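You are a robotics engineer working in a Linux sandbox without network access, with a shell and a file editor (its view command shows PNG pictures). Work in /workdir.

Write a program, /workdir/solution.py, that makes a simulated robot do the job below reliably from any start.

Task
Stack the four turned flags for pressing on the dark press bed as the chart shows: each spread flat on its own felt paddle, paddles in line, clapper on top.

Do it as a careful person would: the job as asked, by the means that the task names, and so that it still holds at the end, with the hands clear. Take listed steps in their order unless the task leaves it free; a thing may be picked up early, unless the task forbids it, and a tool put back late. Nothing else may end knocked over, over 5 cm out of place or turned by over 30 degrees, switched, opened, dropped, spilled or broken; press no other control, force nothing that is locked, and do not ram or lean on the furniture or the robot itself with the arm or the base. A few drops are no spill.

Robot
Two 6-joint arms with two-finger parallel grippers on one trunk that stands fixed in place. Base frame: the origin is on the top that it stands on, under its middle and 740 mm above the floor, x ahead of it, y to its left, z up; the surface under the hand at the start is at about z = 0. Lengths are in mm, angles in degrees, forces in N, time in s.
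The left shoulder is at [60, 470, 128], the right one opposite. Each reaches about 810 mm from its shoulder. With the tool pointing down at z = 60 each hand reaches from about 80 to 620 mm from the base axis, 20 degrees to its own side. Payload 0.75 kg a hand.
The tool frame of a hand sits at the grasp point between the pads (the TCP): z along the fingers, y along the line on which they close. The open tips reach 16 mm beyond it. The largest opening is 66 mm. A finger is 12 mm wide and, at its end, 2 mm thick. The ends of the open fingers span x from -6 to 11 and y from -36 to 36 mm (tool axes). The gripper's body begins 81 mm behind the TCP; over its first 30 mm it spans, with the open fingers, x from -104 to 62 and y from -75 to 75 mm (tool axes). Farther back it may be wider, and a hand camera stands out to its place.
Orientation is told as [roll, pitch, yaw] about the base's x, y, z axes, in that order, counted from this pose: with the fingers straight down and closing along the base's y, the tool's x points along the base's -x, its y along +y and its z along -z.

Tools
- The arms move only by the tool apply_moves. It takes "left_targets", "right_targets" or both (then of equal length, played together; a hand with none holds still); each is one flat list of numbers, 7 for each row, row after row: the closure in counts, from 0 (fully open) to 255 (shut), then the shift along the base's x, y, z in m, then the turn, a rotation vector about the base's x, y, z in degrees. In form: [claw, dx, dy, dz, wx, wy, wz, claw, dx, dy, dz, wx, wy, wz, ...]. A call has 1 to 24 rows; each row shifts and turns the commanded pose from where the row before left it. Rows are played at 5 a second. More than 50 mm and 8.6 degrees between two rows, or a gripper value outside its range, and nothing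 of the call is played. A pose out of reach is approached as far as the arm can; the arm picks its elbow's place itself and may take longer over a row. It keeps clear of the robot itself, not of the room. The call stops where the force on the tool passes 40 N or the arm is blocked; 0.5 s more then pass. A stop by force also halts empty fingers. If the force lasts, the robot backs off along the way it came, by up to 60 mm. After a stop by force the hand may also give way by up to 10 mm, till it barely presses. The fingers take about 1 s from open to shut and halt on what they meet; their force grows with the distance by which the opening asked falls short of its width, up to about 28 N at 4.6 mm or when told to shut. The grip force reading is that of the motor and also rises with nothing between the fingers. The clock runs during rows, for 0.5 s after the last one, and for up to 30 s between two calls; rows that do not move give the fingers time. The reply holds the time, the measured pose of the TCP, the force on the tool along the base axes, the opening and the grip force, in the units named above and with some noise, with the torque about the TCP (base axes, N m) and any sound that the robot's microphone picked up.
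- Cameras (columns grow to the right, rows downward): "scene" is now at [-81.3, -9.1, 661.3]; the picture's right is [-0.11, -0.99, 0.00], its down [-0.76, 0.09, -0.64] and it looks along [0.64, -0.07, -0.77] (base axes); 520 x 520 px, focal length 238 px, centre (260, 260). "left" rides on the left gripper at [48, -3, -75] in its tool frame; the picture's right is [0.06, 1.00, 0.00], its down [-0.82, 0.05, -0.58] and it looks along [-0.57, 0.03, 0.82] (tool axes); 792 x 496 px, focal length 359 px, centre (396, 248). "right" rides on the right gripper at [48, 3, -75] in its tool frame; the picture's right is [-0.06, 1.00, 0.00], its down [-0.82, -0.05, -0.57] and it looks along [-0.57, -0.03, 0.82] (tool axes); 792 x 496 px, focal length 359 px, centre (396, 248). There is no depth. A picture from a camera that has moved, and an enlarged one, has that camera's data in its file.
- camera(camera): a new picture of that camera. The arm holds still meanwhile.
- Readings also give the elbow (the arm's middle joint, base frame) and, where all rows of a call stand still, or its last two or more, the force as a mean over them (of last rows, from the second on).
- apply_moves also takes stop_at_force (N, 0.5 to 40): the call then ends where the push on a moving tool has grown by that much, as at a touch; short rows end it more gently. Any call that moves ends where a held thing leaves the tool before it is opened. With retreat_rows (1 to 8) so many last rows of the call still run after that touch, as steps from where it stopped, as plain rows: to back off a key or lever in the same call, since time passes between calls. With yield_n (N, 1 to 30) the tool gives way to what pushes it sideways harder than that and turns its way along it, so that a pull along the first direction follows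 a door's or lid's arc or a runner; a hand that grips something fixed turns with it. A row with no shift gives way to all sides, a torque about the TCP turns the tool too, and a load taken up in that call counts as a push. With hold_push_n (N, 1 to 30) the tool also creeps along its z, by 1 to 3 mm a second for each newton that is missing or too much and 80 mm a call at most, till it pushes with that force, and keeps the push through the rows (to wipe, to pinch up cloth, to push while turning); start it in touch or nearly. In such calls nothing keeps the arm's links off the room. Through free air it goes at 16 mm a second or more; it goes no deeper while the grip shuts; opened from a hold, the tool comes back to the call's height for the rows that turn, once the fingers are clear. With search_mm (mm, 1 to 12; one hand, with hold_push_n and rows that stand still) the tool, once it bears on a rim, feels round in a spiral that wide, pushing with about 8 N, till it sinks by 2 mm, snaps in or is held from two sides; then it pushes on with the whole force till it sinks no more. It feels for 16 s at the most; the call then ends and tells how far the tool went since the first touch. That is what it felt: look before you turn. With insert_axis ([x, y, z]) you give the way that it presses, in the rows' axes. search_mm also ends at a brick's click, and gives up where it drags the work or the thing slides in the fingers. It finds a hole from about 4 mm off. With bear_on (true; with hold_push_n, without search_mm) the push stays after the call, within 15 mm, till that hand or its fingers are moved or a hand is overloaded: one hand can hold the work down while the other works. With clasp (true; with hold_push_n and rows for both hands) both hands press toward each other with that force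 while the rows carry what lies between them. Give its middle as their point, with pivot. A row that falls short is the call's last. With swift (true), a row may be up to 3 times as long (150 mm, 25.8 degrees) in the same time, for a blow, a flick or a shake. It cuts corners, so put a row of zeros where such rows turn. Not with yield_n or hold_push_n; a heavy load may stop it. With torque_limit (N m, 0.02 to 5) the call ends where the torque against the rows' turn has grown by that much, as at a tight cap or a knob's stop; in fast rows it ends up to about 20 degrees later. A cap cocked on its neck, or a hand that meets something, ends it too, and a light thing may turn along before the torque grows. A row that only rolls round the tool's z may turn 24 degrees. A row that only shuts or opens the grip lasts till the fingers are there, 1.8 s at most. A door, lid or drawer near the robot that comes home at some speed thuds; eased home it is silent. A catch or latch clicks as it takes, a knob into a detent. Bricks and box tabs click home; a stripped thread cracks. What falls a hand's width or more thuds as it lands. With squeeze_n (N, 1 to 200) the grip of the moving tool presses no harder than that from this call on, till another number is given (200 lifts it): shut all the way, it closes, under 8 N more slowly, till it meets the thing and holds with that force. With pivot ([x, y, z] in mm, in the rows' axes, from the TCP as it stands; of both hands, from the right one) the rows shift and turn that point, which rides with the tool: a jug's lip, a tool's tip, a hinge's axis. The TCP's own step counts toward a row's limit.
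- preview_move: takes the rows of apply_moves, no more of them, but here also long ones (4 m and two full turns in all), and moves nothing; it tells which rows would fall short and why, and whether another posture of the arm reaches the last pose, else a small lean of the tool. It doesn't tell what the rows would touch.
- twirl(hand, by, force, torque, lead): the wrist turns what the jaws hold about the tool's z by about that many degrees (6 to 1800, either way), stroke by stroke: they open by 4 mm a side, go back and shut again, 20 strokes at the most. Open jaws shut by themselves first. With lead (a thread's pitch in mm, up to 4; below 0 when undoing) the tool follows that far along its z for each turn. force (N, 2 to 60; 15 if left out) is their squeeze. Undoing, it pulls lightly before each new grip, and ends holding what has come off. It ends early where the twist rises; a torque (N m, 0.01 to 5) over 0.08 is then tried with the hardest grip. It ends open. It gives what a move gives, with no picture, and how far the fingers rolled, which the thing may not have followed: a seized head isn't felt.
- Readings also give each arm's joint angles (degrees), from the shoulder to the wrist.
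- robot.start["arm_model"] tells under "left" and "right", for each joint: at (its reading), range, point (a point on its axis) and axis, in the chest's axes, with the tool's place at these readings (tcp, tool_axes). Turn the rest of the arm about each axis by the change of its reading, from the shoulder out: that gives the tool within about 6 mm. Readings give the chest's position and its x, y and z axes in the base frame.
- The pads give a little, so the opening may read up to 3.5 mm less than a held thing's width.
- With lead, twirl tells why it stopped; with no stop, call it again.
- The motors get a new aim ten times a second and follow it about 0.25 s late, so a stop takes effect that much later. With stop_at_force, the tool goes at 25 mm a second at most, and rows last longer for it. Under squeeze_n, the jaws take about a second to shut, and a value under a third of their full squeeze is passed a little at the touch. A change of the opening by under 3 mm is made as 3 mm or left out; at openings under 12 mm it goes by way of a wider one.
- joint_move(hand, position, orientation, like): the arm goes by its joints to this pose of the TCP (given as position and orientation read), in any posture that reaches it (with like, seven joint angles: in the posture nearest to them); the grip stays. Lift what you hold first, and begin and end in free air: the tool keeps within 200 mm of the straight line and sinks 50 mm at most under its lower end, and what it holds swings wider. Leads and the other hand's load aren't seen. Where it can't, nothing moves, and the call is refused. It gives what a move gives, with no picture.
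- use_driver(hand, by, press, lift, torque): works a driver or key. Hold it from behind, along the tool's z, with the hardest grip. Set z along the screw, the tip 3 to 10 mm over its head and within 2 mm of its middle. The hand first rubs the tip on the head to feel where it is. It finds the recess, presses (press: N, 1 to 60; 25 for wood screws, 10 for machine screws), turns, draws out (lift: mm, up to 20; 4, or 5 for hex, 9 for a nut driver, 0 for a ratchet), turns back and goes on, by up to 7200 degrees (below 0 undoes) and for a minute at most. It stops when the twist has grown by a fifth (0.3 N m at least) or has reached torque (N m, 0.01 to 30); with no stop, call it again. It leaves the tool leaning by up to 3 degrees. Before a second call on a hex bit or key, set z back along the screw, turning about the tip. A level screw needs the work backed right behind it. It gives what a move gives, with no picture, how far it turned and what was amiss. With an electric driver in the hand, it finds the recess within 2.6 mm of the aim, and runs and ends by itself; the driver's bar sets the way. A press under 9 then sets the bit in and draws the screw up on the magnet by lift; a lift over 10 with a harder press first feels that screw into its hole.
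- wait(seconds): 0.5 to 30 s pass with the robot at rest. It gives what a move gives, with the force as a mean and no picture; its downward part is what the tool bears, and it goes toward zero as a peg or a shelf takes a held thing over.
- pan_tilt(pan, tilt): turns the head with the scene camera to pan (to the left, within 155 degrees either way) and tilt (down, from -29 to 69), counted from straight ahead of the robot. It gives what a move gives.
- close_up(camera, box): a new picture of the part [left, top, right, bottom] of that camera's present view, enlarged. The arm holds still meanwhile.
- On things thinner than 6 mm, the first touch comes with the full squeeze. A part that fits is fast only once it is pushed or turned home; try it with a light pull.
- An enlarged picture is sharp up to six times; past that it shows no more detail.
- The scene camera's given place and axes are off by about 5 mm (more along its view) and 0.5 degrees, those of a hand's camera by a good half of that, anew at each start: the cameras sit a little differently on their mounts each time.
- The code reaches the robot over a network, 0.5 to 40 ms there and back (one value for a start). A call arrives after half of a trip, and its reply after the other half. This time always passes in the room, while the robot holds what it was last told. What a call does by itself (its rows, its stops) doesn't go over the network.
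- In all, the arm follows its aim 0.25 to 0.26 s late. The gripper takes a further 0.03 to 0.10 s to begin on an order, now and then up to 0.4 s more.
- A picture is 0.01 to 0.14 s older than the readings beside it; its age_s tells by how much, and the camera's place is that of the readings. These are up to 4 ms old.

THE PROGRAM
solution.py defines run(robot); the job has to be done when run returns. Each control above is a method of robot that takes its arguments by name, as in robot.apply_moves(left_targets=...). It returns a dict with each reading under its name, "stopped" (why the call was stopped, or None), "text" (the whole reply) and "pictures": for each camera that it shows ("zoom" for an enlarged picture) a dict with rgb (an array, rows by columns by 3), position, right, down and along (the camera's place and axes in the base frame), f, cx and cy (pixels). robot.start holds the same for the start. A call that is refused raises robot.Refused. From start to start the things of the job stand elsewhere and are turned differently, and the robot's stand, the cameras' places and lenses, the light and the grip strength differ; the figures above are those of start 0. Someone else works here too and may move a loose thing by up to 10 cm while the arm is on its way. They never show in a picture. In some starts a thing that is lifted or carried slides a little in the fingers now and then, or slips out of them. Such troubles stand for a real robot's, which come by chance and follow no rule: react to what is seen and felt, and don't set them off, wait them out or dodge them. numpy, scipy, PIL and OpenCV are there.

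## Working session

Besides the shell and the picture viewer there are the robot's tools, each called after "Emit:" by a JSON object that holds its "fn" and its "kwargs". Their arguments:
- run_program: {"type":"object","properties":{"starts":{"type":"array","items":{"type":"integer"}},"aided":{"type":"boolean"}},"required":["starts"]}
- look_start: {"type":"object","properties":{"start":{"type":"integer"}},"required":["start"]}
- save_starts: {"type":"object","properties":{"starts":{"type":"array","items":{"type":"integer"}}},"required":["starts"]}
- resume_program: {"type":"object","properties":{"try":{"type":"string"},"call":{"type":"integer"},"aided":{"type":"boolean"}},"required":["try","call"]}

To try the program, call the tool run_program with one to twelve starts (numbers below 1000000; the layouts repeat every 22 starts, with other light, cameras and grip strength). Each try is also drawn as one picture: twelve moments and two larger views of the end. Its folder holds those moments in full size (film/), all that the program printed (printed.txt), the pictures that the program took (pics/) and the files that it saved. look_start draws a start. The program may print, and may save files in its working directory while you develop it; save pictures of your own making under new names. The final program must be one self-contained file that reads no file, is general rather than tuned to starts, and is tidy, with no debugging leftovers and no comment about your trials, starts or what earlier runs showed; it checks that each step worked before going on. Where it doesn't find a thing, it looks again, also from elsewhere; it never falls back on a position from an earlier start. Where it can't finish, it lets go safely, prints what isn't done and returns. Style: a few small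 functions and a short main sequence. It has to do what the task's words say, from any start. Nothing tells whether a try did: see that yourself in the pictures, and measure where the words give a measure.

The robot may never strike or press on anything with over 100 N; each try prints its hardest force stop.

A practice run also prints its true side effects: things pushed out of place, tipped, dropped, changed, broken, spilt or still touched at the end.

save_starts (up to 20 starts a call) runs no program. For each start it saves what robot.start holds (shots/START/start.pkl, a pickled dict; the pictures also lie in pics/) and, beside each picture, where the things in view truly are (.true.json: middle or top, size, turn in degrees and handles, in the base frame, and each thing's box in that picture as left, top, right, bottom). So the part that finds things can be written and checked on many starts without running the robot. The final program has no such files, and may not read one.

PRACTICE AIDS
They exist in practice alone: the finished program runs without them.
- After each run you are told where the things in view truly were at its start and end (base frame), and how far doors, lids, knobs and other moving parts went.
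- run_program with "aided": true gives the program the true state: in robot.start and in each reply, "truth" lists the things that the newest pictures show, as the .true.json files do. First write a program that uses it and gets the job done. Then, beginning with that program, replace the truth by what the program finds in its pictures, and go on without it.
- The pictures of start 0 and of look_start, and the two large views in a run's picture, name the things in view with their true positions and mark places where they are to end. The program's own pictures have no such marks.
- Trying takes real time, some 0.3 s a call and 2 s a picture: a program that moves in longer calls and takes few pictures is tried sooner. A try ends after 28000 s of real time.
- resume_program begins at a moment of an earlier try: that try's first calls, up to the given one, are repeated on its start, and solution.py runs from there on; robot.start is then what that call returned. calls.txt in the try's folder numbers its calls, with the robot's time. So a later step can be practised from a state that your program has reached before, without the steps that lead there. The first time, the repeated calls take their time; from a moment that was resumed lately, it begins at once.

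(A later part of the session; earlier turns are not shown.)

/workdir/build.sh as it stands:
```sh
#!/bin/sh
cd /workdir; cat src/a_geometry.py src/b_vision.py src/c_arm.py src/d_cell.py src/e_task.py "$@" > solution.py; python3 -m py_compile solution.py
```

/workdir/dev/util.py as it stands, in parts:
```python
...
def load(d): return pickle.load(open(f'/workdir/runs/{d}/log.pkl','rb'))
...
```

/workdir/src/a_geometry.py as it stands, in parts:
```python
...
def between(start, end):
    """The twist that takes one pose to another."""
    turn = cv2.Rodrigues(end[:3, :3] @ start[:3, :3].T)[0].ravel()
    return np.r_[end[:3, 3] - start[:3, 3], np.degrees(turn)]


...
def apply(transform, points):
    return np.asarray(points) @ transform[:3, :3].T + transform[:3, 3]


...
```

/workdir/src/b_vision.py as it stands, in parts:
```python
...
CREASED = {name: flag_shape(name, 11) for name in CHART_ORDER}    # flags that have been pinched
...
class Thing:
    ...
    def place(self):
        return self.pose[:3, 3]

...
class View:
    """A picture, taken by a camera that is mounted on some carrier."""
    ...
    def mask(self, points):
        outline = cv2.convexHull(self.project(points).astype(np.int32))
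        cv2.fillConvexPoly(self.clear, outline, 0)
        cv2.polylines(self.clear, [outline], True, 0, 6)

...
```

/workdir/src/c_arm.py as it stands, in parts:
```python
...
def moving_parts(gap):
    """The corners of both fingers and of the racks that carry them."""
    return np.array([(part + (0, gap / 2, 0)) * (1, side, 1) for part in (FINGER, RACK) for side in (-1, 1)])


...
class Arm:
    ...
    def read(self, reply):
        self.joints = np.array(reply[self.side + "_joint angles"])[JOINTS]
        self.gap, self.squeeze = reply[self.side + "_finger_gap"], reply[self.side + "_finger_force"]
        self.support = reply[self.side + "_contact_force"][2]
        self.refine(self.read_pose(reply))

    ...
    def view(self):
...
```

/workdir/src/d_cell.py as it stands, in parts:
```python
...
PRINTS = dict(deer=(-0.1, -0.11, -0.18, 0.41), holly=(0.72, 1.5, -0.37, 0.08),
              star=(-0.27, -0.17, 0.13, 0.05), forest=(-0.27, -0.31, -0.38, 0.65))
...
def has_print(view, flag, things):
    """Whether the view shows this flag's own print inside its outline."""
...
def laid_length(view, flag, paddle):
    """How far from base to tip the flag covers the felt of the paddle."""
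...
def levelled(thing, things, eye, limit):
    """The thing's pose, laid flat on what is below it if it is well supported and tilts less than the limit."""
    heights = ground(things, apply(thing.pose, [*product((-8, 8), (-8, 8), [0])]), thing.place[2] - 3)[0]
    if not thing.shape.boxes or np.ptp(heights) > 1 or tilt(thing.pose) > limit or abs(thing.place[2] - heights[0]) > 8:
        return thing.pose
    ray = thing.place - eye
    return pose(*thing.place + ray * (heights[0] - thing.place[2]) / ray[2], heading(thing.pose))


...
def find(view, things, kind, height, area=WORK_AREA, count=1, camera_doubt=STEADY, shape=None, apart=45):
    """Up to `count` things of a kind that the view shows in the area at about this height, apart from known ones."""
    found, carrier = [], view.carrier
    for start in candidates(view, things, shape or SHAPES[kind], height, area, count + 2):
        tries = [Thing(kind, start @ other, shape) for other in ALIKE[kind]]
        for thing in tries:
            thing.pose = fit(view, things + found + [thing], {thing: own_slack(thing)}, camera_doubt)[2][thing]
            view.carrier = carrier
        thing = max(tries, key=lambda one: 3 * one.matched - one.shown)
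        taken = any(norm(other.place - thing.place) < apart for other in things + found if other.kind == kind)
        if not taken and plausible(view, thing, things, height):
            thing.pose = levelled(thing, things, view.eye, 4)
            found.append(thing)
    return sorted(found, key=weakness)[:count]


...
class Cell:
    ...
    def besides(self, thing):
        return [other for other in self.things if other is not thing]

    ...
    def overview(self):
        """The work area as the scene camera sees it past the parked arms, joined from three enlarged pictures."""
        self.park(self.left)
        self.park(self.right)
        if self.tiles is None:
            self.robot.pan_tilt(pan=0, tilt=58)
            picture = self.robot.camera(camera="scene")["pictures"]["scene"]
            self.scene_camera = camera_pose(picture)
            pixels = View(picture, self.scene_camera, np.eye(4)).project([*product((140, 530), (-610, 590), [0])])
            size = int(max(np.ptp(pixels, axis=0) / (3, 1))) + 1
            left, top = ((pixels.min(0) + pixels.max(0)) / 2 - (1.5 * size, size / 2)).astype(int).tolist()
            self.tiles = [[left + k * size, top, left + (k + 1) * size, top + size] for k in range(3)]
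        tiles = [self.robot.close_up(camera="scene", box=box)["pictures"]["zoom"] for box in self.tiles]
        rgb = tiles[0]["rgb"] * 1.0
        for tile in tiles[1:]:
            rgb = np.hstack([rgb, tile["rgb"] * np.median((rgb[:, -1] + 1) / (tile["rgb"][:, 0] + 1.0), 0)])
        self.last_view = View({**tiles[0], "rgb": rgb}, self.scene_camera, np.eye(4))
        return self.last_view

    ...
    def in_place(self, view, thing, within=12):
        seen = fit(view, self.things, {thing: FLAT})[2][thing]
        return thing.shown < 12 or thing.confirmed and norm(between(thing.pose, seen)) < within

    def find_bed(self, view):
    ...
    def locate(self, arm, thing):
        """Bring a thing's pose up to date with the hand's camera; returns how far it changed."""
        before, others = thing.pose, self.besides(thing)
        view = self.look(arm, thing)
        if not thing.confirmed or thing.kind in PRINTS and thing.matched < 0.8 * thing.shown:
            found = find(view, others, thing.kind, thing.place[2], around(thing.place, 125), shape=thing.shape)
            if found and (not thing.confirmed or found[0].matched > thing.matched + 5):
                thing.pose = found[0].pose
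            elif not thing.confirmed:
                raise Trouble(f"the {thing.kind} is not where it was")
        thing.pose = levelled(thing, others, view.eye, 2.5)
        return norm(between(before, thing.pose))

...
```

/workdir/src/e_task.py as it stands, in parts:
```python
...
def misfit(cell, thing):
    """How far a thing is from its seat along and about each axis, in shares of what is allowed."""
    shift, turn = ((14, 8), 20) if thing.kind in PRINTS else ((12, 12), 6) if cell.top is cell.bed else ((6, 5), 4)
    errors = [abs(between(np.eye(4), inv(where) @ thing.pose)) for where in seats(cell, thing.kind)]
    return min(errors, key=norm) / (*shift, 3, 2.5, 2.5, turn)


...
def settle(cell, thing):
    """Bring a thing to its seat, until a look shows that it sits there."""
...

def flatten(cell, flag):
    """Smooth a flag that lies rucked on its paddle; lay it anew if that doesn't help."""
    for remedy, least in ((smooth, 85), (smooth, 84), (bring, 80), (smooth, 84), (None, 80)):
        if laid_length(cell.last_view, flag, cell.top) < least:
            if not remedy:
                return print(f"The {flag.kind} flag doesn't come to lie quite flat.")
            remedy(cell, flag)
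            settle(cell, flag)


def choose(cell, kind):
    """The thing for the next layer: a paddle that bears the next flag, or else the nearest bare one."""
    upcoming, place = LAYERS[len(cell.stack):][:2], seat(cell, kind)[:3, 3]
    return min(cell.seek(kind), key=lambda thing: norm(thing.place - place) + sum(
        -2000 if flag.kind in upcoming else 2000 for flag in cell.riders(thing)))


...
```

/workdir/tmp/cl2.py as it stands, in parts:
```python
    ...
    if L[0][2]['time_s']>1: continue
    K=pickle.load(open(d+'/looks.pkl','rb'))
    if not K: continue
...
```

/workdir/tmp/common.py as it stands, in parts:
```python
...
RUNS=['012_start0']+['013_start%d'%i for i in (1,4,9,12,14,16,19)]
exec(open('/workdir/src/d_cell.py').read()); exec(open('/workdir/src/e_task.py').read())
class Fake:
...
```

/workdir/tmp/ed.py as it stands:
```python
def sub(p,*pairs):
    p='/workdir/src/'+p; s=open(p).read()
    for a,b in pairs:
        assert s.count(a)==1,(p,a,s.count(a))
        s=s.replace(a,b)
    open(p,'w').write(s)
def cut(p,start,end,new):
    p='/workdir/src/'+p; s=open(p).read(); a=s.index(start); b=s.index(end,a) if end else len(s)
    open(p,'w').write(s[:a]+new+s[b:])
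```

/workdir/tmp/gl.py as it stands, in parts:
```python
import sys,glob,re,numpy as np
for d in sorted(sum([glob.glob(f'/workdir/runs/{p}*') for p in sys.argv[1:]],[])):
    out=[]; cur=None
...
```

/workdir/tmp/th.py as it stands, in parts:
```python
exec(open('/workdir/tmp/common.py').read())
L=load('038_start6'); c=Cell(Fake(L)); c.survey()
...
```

```bash
cd /workdir && cat > tmp/p.py <<'EOF'
exec(open('tmp/ed.py').read())
sub('d_cell.py',
('''abs(thing.place[2] - heights[0]) > 8:''','''abs(thing.place[2] - heights[0]) > 10:'''),
('levelled(thing, things, view.eye, 4)','levelled(thing, things, view.eye, 6)'),
('''        return thing.shown < 12 or thing.confirmed and norm(between(thing.pose, seen)) < within
''','''        return (thing.shown < 12 or thing.confirmed and norm(between(thing.pose, seen)) < within
                or self.lies_creased(view, thing))

    def lies_creased(self, view, thing):
        """Whether a pinched flag, whose outline can't be trusted, shows its print where it is expected."""
        return thing.kind in self.pinched and has_print(view, thing, self.besides(thing))
'''),
('''        if not thing.confirmed or thing.kind in PRINTS and thing.matched < 0.8 * thing.shown:
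''','''        doubtful = not thing.confirmed or thing.kind in PRINTS and thing.matched < 0.8 * thing.shown
        if doubtful and not self.lies_creased(view, thing):
'''))
sub('e_task.py',('((14, 8), 20) if thing.kind in PRINTS','((22, 10), 25) if thing.kind in PRINTS'))
cut('e_task.py','def flatten(','def choose(','''def flatten(cell, flag):
    """Smooth a flag that is too rucked for the next paddle to press it flat; lay it anew if that doesn't help."""
    for remedy in (smooth, smooth, bring, smooth, None):
        if laid_length(cell.last_view, flag, cell.top) >= 80:
            return
        if remedy:
            remedy(cell, flag)
            settle(cell, flag)
    print(f"The {flag.kind} flag doesn't come to lie quite flat.")


''')
EOF
python3 tmp/p.py; cat > tmp/hp.py <<'EOF'
# has_print on laid flags in recorded hand looks
exec(open('/workdir/tmp/common.py').read())
import pickle
for d in sorted(sum([glob.glob(f'/workdir/runs/{p}*') for p in sys.argv[1:]],[])):
    r=d.split('/')[-1]; L=load(r); K=pickle.load(open(d+'/looks.pkl','rb')); out=[]
    for k in K:
        if k['target'] is None: continue
        T=[Thing(a,b,CREASED[a] if a in PRINTS and b[2,3]>30 else None) for a,b,_,_ in k['things']]; t=T[k['target']]
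        if t.kind not in PRINTS or not 30<t.place[2]<95 or k['gap']<50: continue
        v=View(L[k['call']][2]['pictures'][k['side']],k['carrier'],k['mount'])
        for part in moving_parts(k['gap']): v.mask(apply(k['carrier'],part))
        O=[x for x in T if x is not t]; top=max([x for x in O if x.kind=='paddle'],key=lambda x:x.place[2])
        if not has_print(v,t,O): out.append('%d%s%d/%d'%(k['call'],t.kind[0],*k['things'][k['target']][2:]))
        else: out.append('.')
    print(r[1:].replace('_start',':'),''.join(x if x=='.' else ' '+x+' ' for x in out),end=' | ')
EOF
python3 tmp/hp.py 041 050
```

```text
41:17 .... | 41:19 .... | 41:3 ......... | 41:6 .......... | 50:44 ....... | 50:45 ........ 125d25/66  134d23/66 ............ | 50:46 ............... | 50:48 .... | 50:49 .... | 50:51 ............. | 
```

```bash
cd /workdir && ./build.sh dev/hook.py && wc -l solution.py src/*.py && cat src/e_task.py
```

```text
  1482 solution.py
    71 src/a_geometry.py
   299 src/b_vision.py
   235 src/c_arm.py
   371 src/d_cell.py
   422 src/e_task.py
  2880 total
# ---------------------------------------------------------------- choosing how to take things

HOLDS = {"paddle": (-82, 3, 30), "clapper": (0, 36, 26)}   # the fingertips' x and z on it, its width there
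PINCH = 30                                                 # the opening that gathers a fold of a flag
PINCHES = [pose(10, yaw=turn) @ TIPS for turn in (90, -90)]
COMFORT = (5, 5, 26, 5, 5, 4)                              # how far plans stay from the joints' limits
POSTS = ((60, 470, 82), (60, -470, 82), (0, 10, 60))       # the robot's own columns: x, y, radius
GUARD = np.array([(62 * np.cos(angle), 100 * np.sin(angle), 40) for angle in np.radians(range(0, 360, 15))]
                 + [(50 * np.cos(angle), 50 * np.sin(angle), 0) for angle in np.radians(range(0, 360, 30))])
SPOTS = [*product(range(200, 400, 20), range(-100, 101, 20), [12]),    # where to put a thing aside: board, table
         *product(range(200, 400, 20), range(-500, -399, 20), [0])]
MOST_PUSH = 42                                             # the bed has to stay within 50 of its place


def in_room(cell, hand, points):
    """Whether the hand with these points of it stays off the wall, the chart and the robot's own columns."""
    points = apply(hand, points)
    x, y, z = apply(inv(cell.board.pose), points).T
    return y.max() < 530 and (x - z / 5 < np.where(abs(y) < 260, 185, 290)).all() and all(
        norm(part[:, :2] - post[:2], axis=1).min() > post[2] - spare
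        for post in POSTS for part, spare in ((apply(hand, GUARD), 0), (points, 22)))


def hand_points(gap):
    parts = moving_parts(gap)
    blends = [share * parts[:, None] + (1 - share) * parts[:, :, None] for share in (0.2, 0.4)]
    return np.vstack([np.reshape(blends, (-1, 3)), BODY])


def has_room(cell, thing, hand, gap):
    """Whether the hand, at work on a thing, touches nothing else."""
    points = apply(hand, hand_points(gap))
    return in_room(cell, hand, hand_points(gap)) and (points[:, 2] > ground(cell.besides(thing), points, margin=4)[0] - 3).all()


def fits(cell, thing, where, margin):
    """Whether the thing, put there, would keep a margin to the others."""
    there = Thing(thing.kind, where, thing.shape)
    neighbours = [other for other in cell.besides(thing) if other not in cell.riders(thing)
                  and other.place[2] + max((box[3] for box in other.shape.boxes), default=2) > where[2, 3] + 4]
    return all(np.min(one.distance(other.rim), initial=99) > margin
               for neighbour in neighbours for one, other in ((there, neighbour), (neighbour, there)))


def carrying(cell, thing, start, goal):
    """A thing's poses over start and goal, high enough to pass over what lies between."""
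    height = max(cell.height_along(start, goal, 100, thing), start[2, 3]) + (28 if thing.kind in HOLDS else 82)
    return [raised(where, height - where[2, 3]) for where in (start, goal)]


def effort(cell, arm, thing, start, grip, goal):
    """How awkward it is for an arm to take a thing by this grip from start to goal; inf if it can't."""
    gap = HOLDS[thing.kind][2] + 24 if thing.kind in HOLDS else PINCH
    hands = [where @ grip for where in (start, goal, *carrying(cell, thing, start, goal))]
    joints = [arm.joints_for(hand, COMFORT) for hand in hands + [hand @ pose(z=HOVER) for hand in hands[:2]]]
    if any(one is None for one in joints) or not all(has_room(cell, thing, hand, gap) for hand in hands[:2]):
        return np.inf
    if max(arm.elbow(one)[1] for one in joints) > ELBOW_ROOM - 6:
        return np.inf
    if any(norm(between(hand, failed) * (1, 1, 0.2, 3, 3, 1)) < 20 for hand in hands for failed in arm.no_go):
        return np.inf
    path = arm.line(joints[2], hands[3], pivot=inv(grip)[:3, 3])
    rim = apply(inv(grip), thing.shape.rim)
    points = np.vstack([BODY, rim]) if in_room(cell, hands[2], rim) else BODY
    if path is None or not all(in_room(cell, arm.pose_at(one), points) for one in path):
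        return np.inf
    return len(path) + tilt(grip) - grip[0, 0]


def grips(thing, lean):
    """The hand's poses on a thing in which it can take it, leaning by so much."""
    if thing.kind in PRINTS:
        return PINCHES
    x, z, _ = HOLDS[thing.kind]
    tips = pose(x - lean / 5 * (thing.kind == "paddle"), 0, z + lean / 15)
    return [tips @ pose(yaw=turn, pitch=pitch) @ TIPS for turn, pitch in product((0, 180), {lean, -lean})]


def best_way(cell, arm, thing, start, goals):
    """The easiest grip and goal for an arm, or None."""
    for lean in (0, 12, 24, 35) if thing.kind in HOLDS else [0]:
        ways = list(product(grips(thing, lean), goals))
        efforts = [effort(cell, arm, thing, start, *way) for way in ways]
        if min(efforts) < np.inf:
            return ways[np.argmin(efforts)]
    return None


def plan_aside(cell, thing, goals):
    """Arm, grip and goal to move a thing to a free place from which the right arm gets it to its seat, or None."""
    arms = [arm for arm in (cell.left, cell.right) if best_way(cell, arm, thing, thing.pose, [thing.pose])]
    spots = [(*spot, yaw) for spot in SPOTS for yaw in (0, 90, -90, 180)] if arms and thing.kind in HOLDS else []
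    for x, y, z, yaw in sorted(spots, key=lambda spot: np.hypot(spot[0] - 60, 470 + abs(spot[1])) + abs(spot[3]) / 3):
        spot = pose(x, y, z, yaw) @ pose(-HOLDS[thing.kind][0])
        if (cell.board.distance(spot[:3, 3])[0] < -50 or z == 0) and fits(cell, thing, spot, 15):
            for arm in arms:
                way = best_way(cell, arm, thing, thing.pose, [spot])
                if way and best_way(cell, cell.right, thing, spot, goals):
                    return arm, *way
    return None


def lies_free(cell, thing, where):
    """Whether the thing, slid there, would be well supported and apart from the others."""
    rim = apply(where, thing.shape.rim)
    if thing.kind in HOLDS:
        return cell.board.distance(where[:3, 3])[0] < -25 and fits(cell, thing, where, 4)
    apart = all(norm(rim[:, None] - other.rim, axis=2).min() > 8 for other in cell.loose if other is not thing)
    return apart and np.ptp(ground(cell.things, rim, margin=12)[0]) < 1 and has_room(cell, thing, where @ PINCHES[0], PINCH + 20)


def plan_slide(cell, thing):
    """Arm, touch and goal to slide a thing that can't be taken where it lies to the nearest place where it can."""
    if thing.kind in PRINTS:
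        points = thing.shape.rim[::3] * 0.7
        points = points[np.argsort(-cell.bed.distance(apply(thing.pose, points))[0])[:3]]
    else:
        points = [(x, 0, 10.7 if thing.kind == "paddle" else 56) for x in (0, 30, -30)]
        points = [point for point in points if cell.board.distance(apply(thing.pose, point))[0] < -20]
    touches = [pose(*point, turn) @ TIPS for point in points for turn in range(0, 360, 30)]
    for distance, angle in product(range(10, 111, 10), range(0, 360, 15)):
        enough, goal = (pose(*apply(pose(yaw=angle), (way, 0, 0))) @ thing.pose for way in (distance, distance + 12))
        for arm in (cell.right, cell.left) if lies_free(cell, thing, goal) else ():
            if all(best_way(cell, arm, thing, where, [where]) for where in (enough, goal)):
                efforts = [effort(cell, arm, thing, thing.pose, touch, goal) for touch in touches]
                if np.isfinite(efforts).any():
                    return arm, touches[np.isfinite(efforts).argmax()], goal
    raise Trouble(f"no hand can get at the {thing.kind}")


# ---------------------------------------------------------------- handling

def take_hold(arm, thing, grip, least_gap, most_gap):
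    if not least_gap < arm.gap < most_gap:
        raise Trouble(f"the fingers didn't get hold of the {thing.kind}")
    held = inv(thing.pose) @ arm.pose
    if thing.kind in HOLDS:    # the pads have drawn it in line
        held = frame(held[:3, 3] * (1, 0, 1), grip[:3, :3])
    arm.load, arm.origin, arm.grip, arm.first_grip = thing, thing.pose, held, held


def check_load(cell, arm):
    if not arm.holding:
        raise Trouble(f"the {arm.load.kind} has slipped out of the fingers")
    cell.look(arm)


def carry(cell, arm, goal):
    """Lift the load and take it over a goal."""
    start, end = carrying(cell, arm.load, arm.pose @ inv(arm.grip), goal)
    arm.move(start @ arm.grip, 15)
    check_load(cell, arm)
    arm.move(end @ arm.grip, 20, pivot=inv(arm.grip)[:3, 3])


def lift_off(arm):
    arm.move(arm.pose @ pose(z=60), 15)
    arm.fingers(WIDEST)


def let_go(arm):
    """Open the fingers just enough, and lift them off."""
    arm.fingers(HOLDS[arm.load.kind][2] + 20 if arm.load and arm.load.kind in HOLDS else max(PINCH, arm.opening))
    arm.load = None
    lift_off(arm)


def set_down(cell, arm, goal):
    """Carry the load to a goal, given as a function, and leave it there. A flag lands tip first."""
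    thing = arm.load
    carry(cell, arm, goal() @ pose(-65 * (thing.kind in PRINTS)))
    check_load(cell, arm)
    if thing.kind in PRINTS:
        arm.move(goal() @ pose(6, z=20) @ arm.grip, 8, within=2.5)
        arm.follow(raised(goal(), 9) @ arm.grip, 4)
    else:
        arm.move(raised(goal(), 14) @ arm.grip, 8, within=1.5)
        check_load(cell, arm)
        arm.touch_down(raised(goal(), -2) @ arm.grip, 2)
    cell.put(thing, arm.origin, goal())
    let_go(arm)
    cell.locate(arm, thing)


def move_rigid(cell, arm, thing, grip, goal):
    """Pick up a paddle or the clapper and set it down at a goal."""
    width = HOLDS[thing.kind][2]
    if cell.approach(arm, thing, grip):
        arm.fingers(width + 24)
        arm.move(thing.pose @ grip, 10, within=2)
        arm.fingers(0)
        take_hold(arm, thing, grip, width - 5, width + 5)
        set_down(cell, arm, goal)


def set_fingertips(cell, arm, thing, touch, opening, force):
    """Set the fingertips down on a thing; False if it turns out to have moved."""
    if not cell.approach(arm, thing, touch):
        return False
    arm.fingers(opening)
    arm.touch_down(thing.pose @ touch, force)
    return True


def move_flag(cell, arm, flag, grip, goal):
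    """Pinch up a fold of a flag and lay the flag down at a goal."""
    if set_fingertips(cell, arm, flag, grip, PINCH, 5):
        cell.pinched.add(flag.kind)
        arm.opening, flag.shape = 0, CREASED[flag.kind]
        arm.press(5, 5, squeeze_n=8)
        take_hold(arm, flag, grip, 0.8, 10)
        set_down(cell, arm, goal)


def smooth(cell, flag):
    """Set the fingertips lightly on both sides of a flag's crease, and draw it apart."""
    arm, way = cell.right, best_way(cell, cell.right, flag, flag.pose, [flag.pose])
    if way and set_fingertips(cell, arm, flag, way[0], 20, 2):
        arm.fingers(38)
        lift_off(arm)
        cell.locate(arm, flag)


def slide(cell, arm, thing, touch, goal):
    """Slide a thing to a goal under the fingertips."""
    opening, force = (0, 3) if thing.kind in PRINTS else (44, 5)
    if set_fingertips(cell, arm, thing, touch, opening, force):
        arm.follow(goal @ inv(thing.pose) @ arm.pose, 6, hold_push_n=force)
        cell.put(thing, thing.pose, goal)
        lift_off(arm)
        cell.locate(arm, thing)


def pat_down(cell, arm, paddle):
    """Press on a paddle that the crease of the flag below still holds up."""
    touch = min((pose(15, 0, 10.7, turn) @ TIPS for turn in range(0, 360, 90)),
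                key=lambda one: effort(cell, arm, paddle, paddle.pose, one, paddle.pose))
    if set_fingertips(cell, arm, paddle, touch, PINCH, 6):
        arm.press(6, 10)
        lift_off(arm)
        cell.locate(arm, paddle)


def shift_bed(cell):
    """Push the bed a little farther onto the board if it might tip, or if it lies over flags."""
    arm, bed = cell.right, cell.bed
    free = [flag for flag in cell.loose if flag.kind in PRINTS and has_room(cell, flag, flag.pose @ PINCHES[0], PINCH)]
    if len(free) == 4 and cell.board.distance(bed.place)[0] < -30:
        return
    inward = cell.board.place - bed.place
    turn = max(range(0, 360, 90), key=lambda yaw: (bed.pose @ pose(yaw=yaw))[:3, 0] @ inward)
    push = 0
    while push + cell.bed_pushed < MOST_PUSH and fits(cell, bed, bed.pose @ pose(yaw=turn) @ pose(push + 2), 2):
        push += 2
    if push < 10:
        return
    if not cell.approach(arm, bed, pose(yaw=turn) @ pose(-120, z=8) @ TIPS):
        raise Trouble("the bed is not where it seemed to be")
    start = bed.pose
    lean = pose(pitch=-22) @ TIPS    # fingertips first: the fingers' backs would wedge the bed down
    side = pose(*bed.place[:2], 20, heading(bed.pose) + turn) @ pose(-100)
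    arm.move(side @ pose(-20, z=20) @ lean, 10, pivot=(0, 0, -16))
    arm.move(side @ pose(-15) @ lean, 10, within=2)
    cell.bed_pushed += push
    arm.move(side @ pose(push, z=4) @ lean, 6)
    arm.move(side @ pose(push - 30, z=14) @ lean, 10)
    let_go(arm)
    cell.survey()
    if norm(bed.place - start[:3, 3]) < push / 2:
        cell.bed_pushed -= push / 2
        raise Trouble("the bed didn't give way")


# ---------------------------------------------------------------- the job

TRIES = 16
LAYERS = [kind for flag in CHART_ORDER for kind in ("paddle", flag)] + ["clapper"]


def seat(cell, kind, turn=0):
    """Where the next layer belongs: flags in the middle of the felt, the rest in line with what is below."""
    offset = pose(9, z=24) if cell.top is cell.bed else pose(13, z=10.7) if kind in PRINTS else pose(z=13)
    return cell.top.pose @ offset @ pose(yaw=turn)


def seats(cell, kind):
    return [seat(cell, kind, turn) for turn in ((0, 180) if kind == "clapper" else (0,))]


def misfit(cell, thing):
    """How far a thing is from its seat along and about each axis, in shares of what is allowed."""
    shift, turn = ((22, 10), 25) if thing.kind in PRINTS else ((12, 12), 6) if cell.top is cell.bed else ((6, 5), 4)
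    errors = [abs(between(np.eye(4), inv(where) @ thing.pose)) for where in seats(cell, thing.kind)]
    return min(errors, key=norm) / (*shift, 3, 2.5, 2.5, turn)


def untidy(cell):
    """Whether a layer has shifted under the top one, and it is still worth restacking."""
    return cell.put_aside < 5 and cell.juts_out()


def clear_away(cell, thing):
    """Put a paddle or the clapper aside, to get at what is below it."""
    if not (plan := plan_aside(cell, thing, [thing.pose])):
        raise Trouble(f"there is no room to put the {thing.kind} aside")
    cell.put_aside += 1
    move_rigid(cell, plan[0], thing, plan[1], lambda: plan[2])


def bring(cell, thing):
    """Take one step that gets a thing nearer to its seat."""
    goals, off, below = seats(cell, thing.kind), misfit(cell, thing), cell.top
    rise = thing.place[2] - goals[0][2, 3]
    if below.distance(thing.place)[0] < -20 and (rise < -7 or rise > 9 and tilt(thing.pose) < 2):
        raise Trouble("the stack is not as high as it seemed")
    if thing.kind == "paddle" and cell.stack and off[[0, 1, 5]].max() < min(off[2:5].max(), 2.5) and off.max() < 3.5:
        pat_down(cell, cell.right, thing)
    elif way := best_way(cell, cell.right, thing, thing.pose, goals):
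        move, offset = move_flag if thing.kind in PRINTS else move_rigid, inv(below.pose) @ way[1]
        move(cell, cell.right, thing, way[0], lambda: below.pose @ offset)
    elif plan := plan_aside(cell, thing, goals):
        move_rigid(cell, plan[0], thing, plan[1], lambda: plan[2])
        if not cell.in_place(cell.overview(), below) or untidy(cell):
            raise Trouble("the stack is not as it was left")
    else:
        arm, touch, goal = plan_slide(cell, thing)
        slide(cell, arm, thing, touch, goal)


def inspect(cell, thing):
    """Look from close by at a thing on the stack."""
    cell.travel(cell.right, seat(cell, thing.kind) @ pose(-70, z=110))
    cell.right.fingers(WIDEST)
    cell.locate(cell.right, thing)


def settle(cell, thing):
    """Bring a thing to its seat, until a look shows that it sits there."""
    for attempt in range(8):
        if misfit(cell, thing).max() < max(1, attempt / 4):
            return
        bring(cell, thing)
    raise Trouble(f"the {thing.kind} doesn't come to sit on the stack")


def flatten(cell, flag):
    """Smooth a flag that is too rucked for the next paddle to press it flat; lay it anew if that doesn't help."""
    for remedy in (smooth, smooth, bring, smooth, None):
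        if laid_length(cell.last_view, flag, cell.top) >= 80:
            return
        if remedy:
            remedy(cell, flag)
            settle(cell, flag)
    print(f"The {flag.kind} flag doesn't come to lie quite flat.")


def choose(cell, kind):
    """The thing for the next layer: a paddle that bears the next flag, or else the nearest bare one."""
    upcoming, place = LAYERS[len(cell.stack):][:2], seat(cell, kind)[:3, 3]
    return min(cell.seek(kind), key=lambda thing: norm(thing.place - place) + sum(
        -2000 if flag.kind in upcoming else 2000 for flag in cell.riders(thing)))


def add_layer(cell, kind):
    thing = choose(cell, kind)
    if misfit(cell, thing).max() < 3:
        inspect(cell, thing)
    settle(cell, thing)
    if kind in PRINTS:
        flatten(cell, thing)
    cell.loose.remove(thing)
    cell.stack.append(thing)
    if untidy(cell):
        raise Trouble("something juts out of the stack")


def obstruction(cell):
    """The uppermost thing that has to come off the bed before stacking can go on, or None."""
    if not cell.heap:
        return cell.top if untidy(cell) else None
    kind, thing = LAYERS[len(cell.stack)], max(cell.heap, key=lambda one: one.place[2])
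    is_next = kind in HOLDS and cell.heap == [choose(cell, kind)] and thing.place[2] < seat(cell, kind)[2, 3] + 9
    return None if is_next else thing


def make_safe(cell, arm):
    """Put back what the hand still holds, and lift the hand clear."""
    origin = arm.origin
    try:
        if arm.load and arm.holding:
            set_down(cell, arm, lambda: origin)
    except Trouble as trouble:
        print("While putting back:", trouble)
        if arm.load and arm.holding:
            load = arm.pose @ inv(arm.grip)
            arm.touch_down(raised(arm.pose, cell.height_along(load, load, 30, arm.load) - load[2, 3]), 2)
    if arm.pose[2, 3] < 220:
        let_go(arm)


def run(robot):
    cell = Cell(robot)
    for tries_left in reversed(range(TRIES)):
        try:
            for arm in (cell.left, cell.right):
                make_safe(cell, arm)
            cell.survey()
            if not tries_left or len(cell.stack) == len(LAYERS) and not untidy(cell):
                break
            if thing := obstruction(cell):
                clear_away(cell, thing)
                continue
            if not cell.stack:
                shift_bed(cell)
            for kind in LAYERS[len(cell.stack):]:
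                add_layer(cell, kind)
        except (Trouble, robot.Refused) as trouble:
            print("Looking again:", trouble)
    if missing := LAYERS[len(cell.stack):]:
        print("Not stacked:", ", ".join(missing))
    else:
        print("A paddle is out of line." if cell.juts_out() else "The stack is complete.")
```

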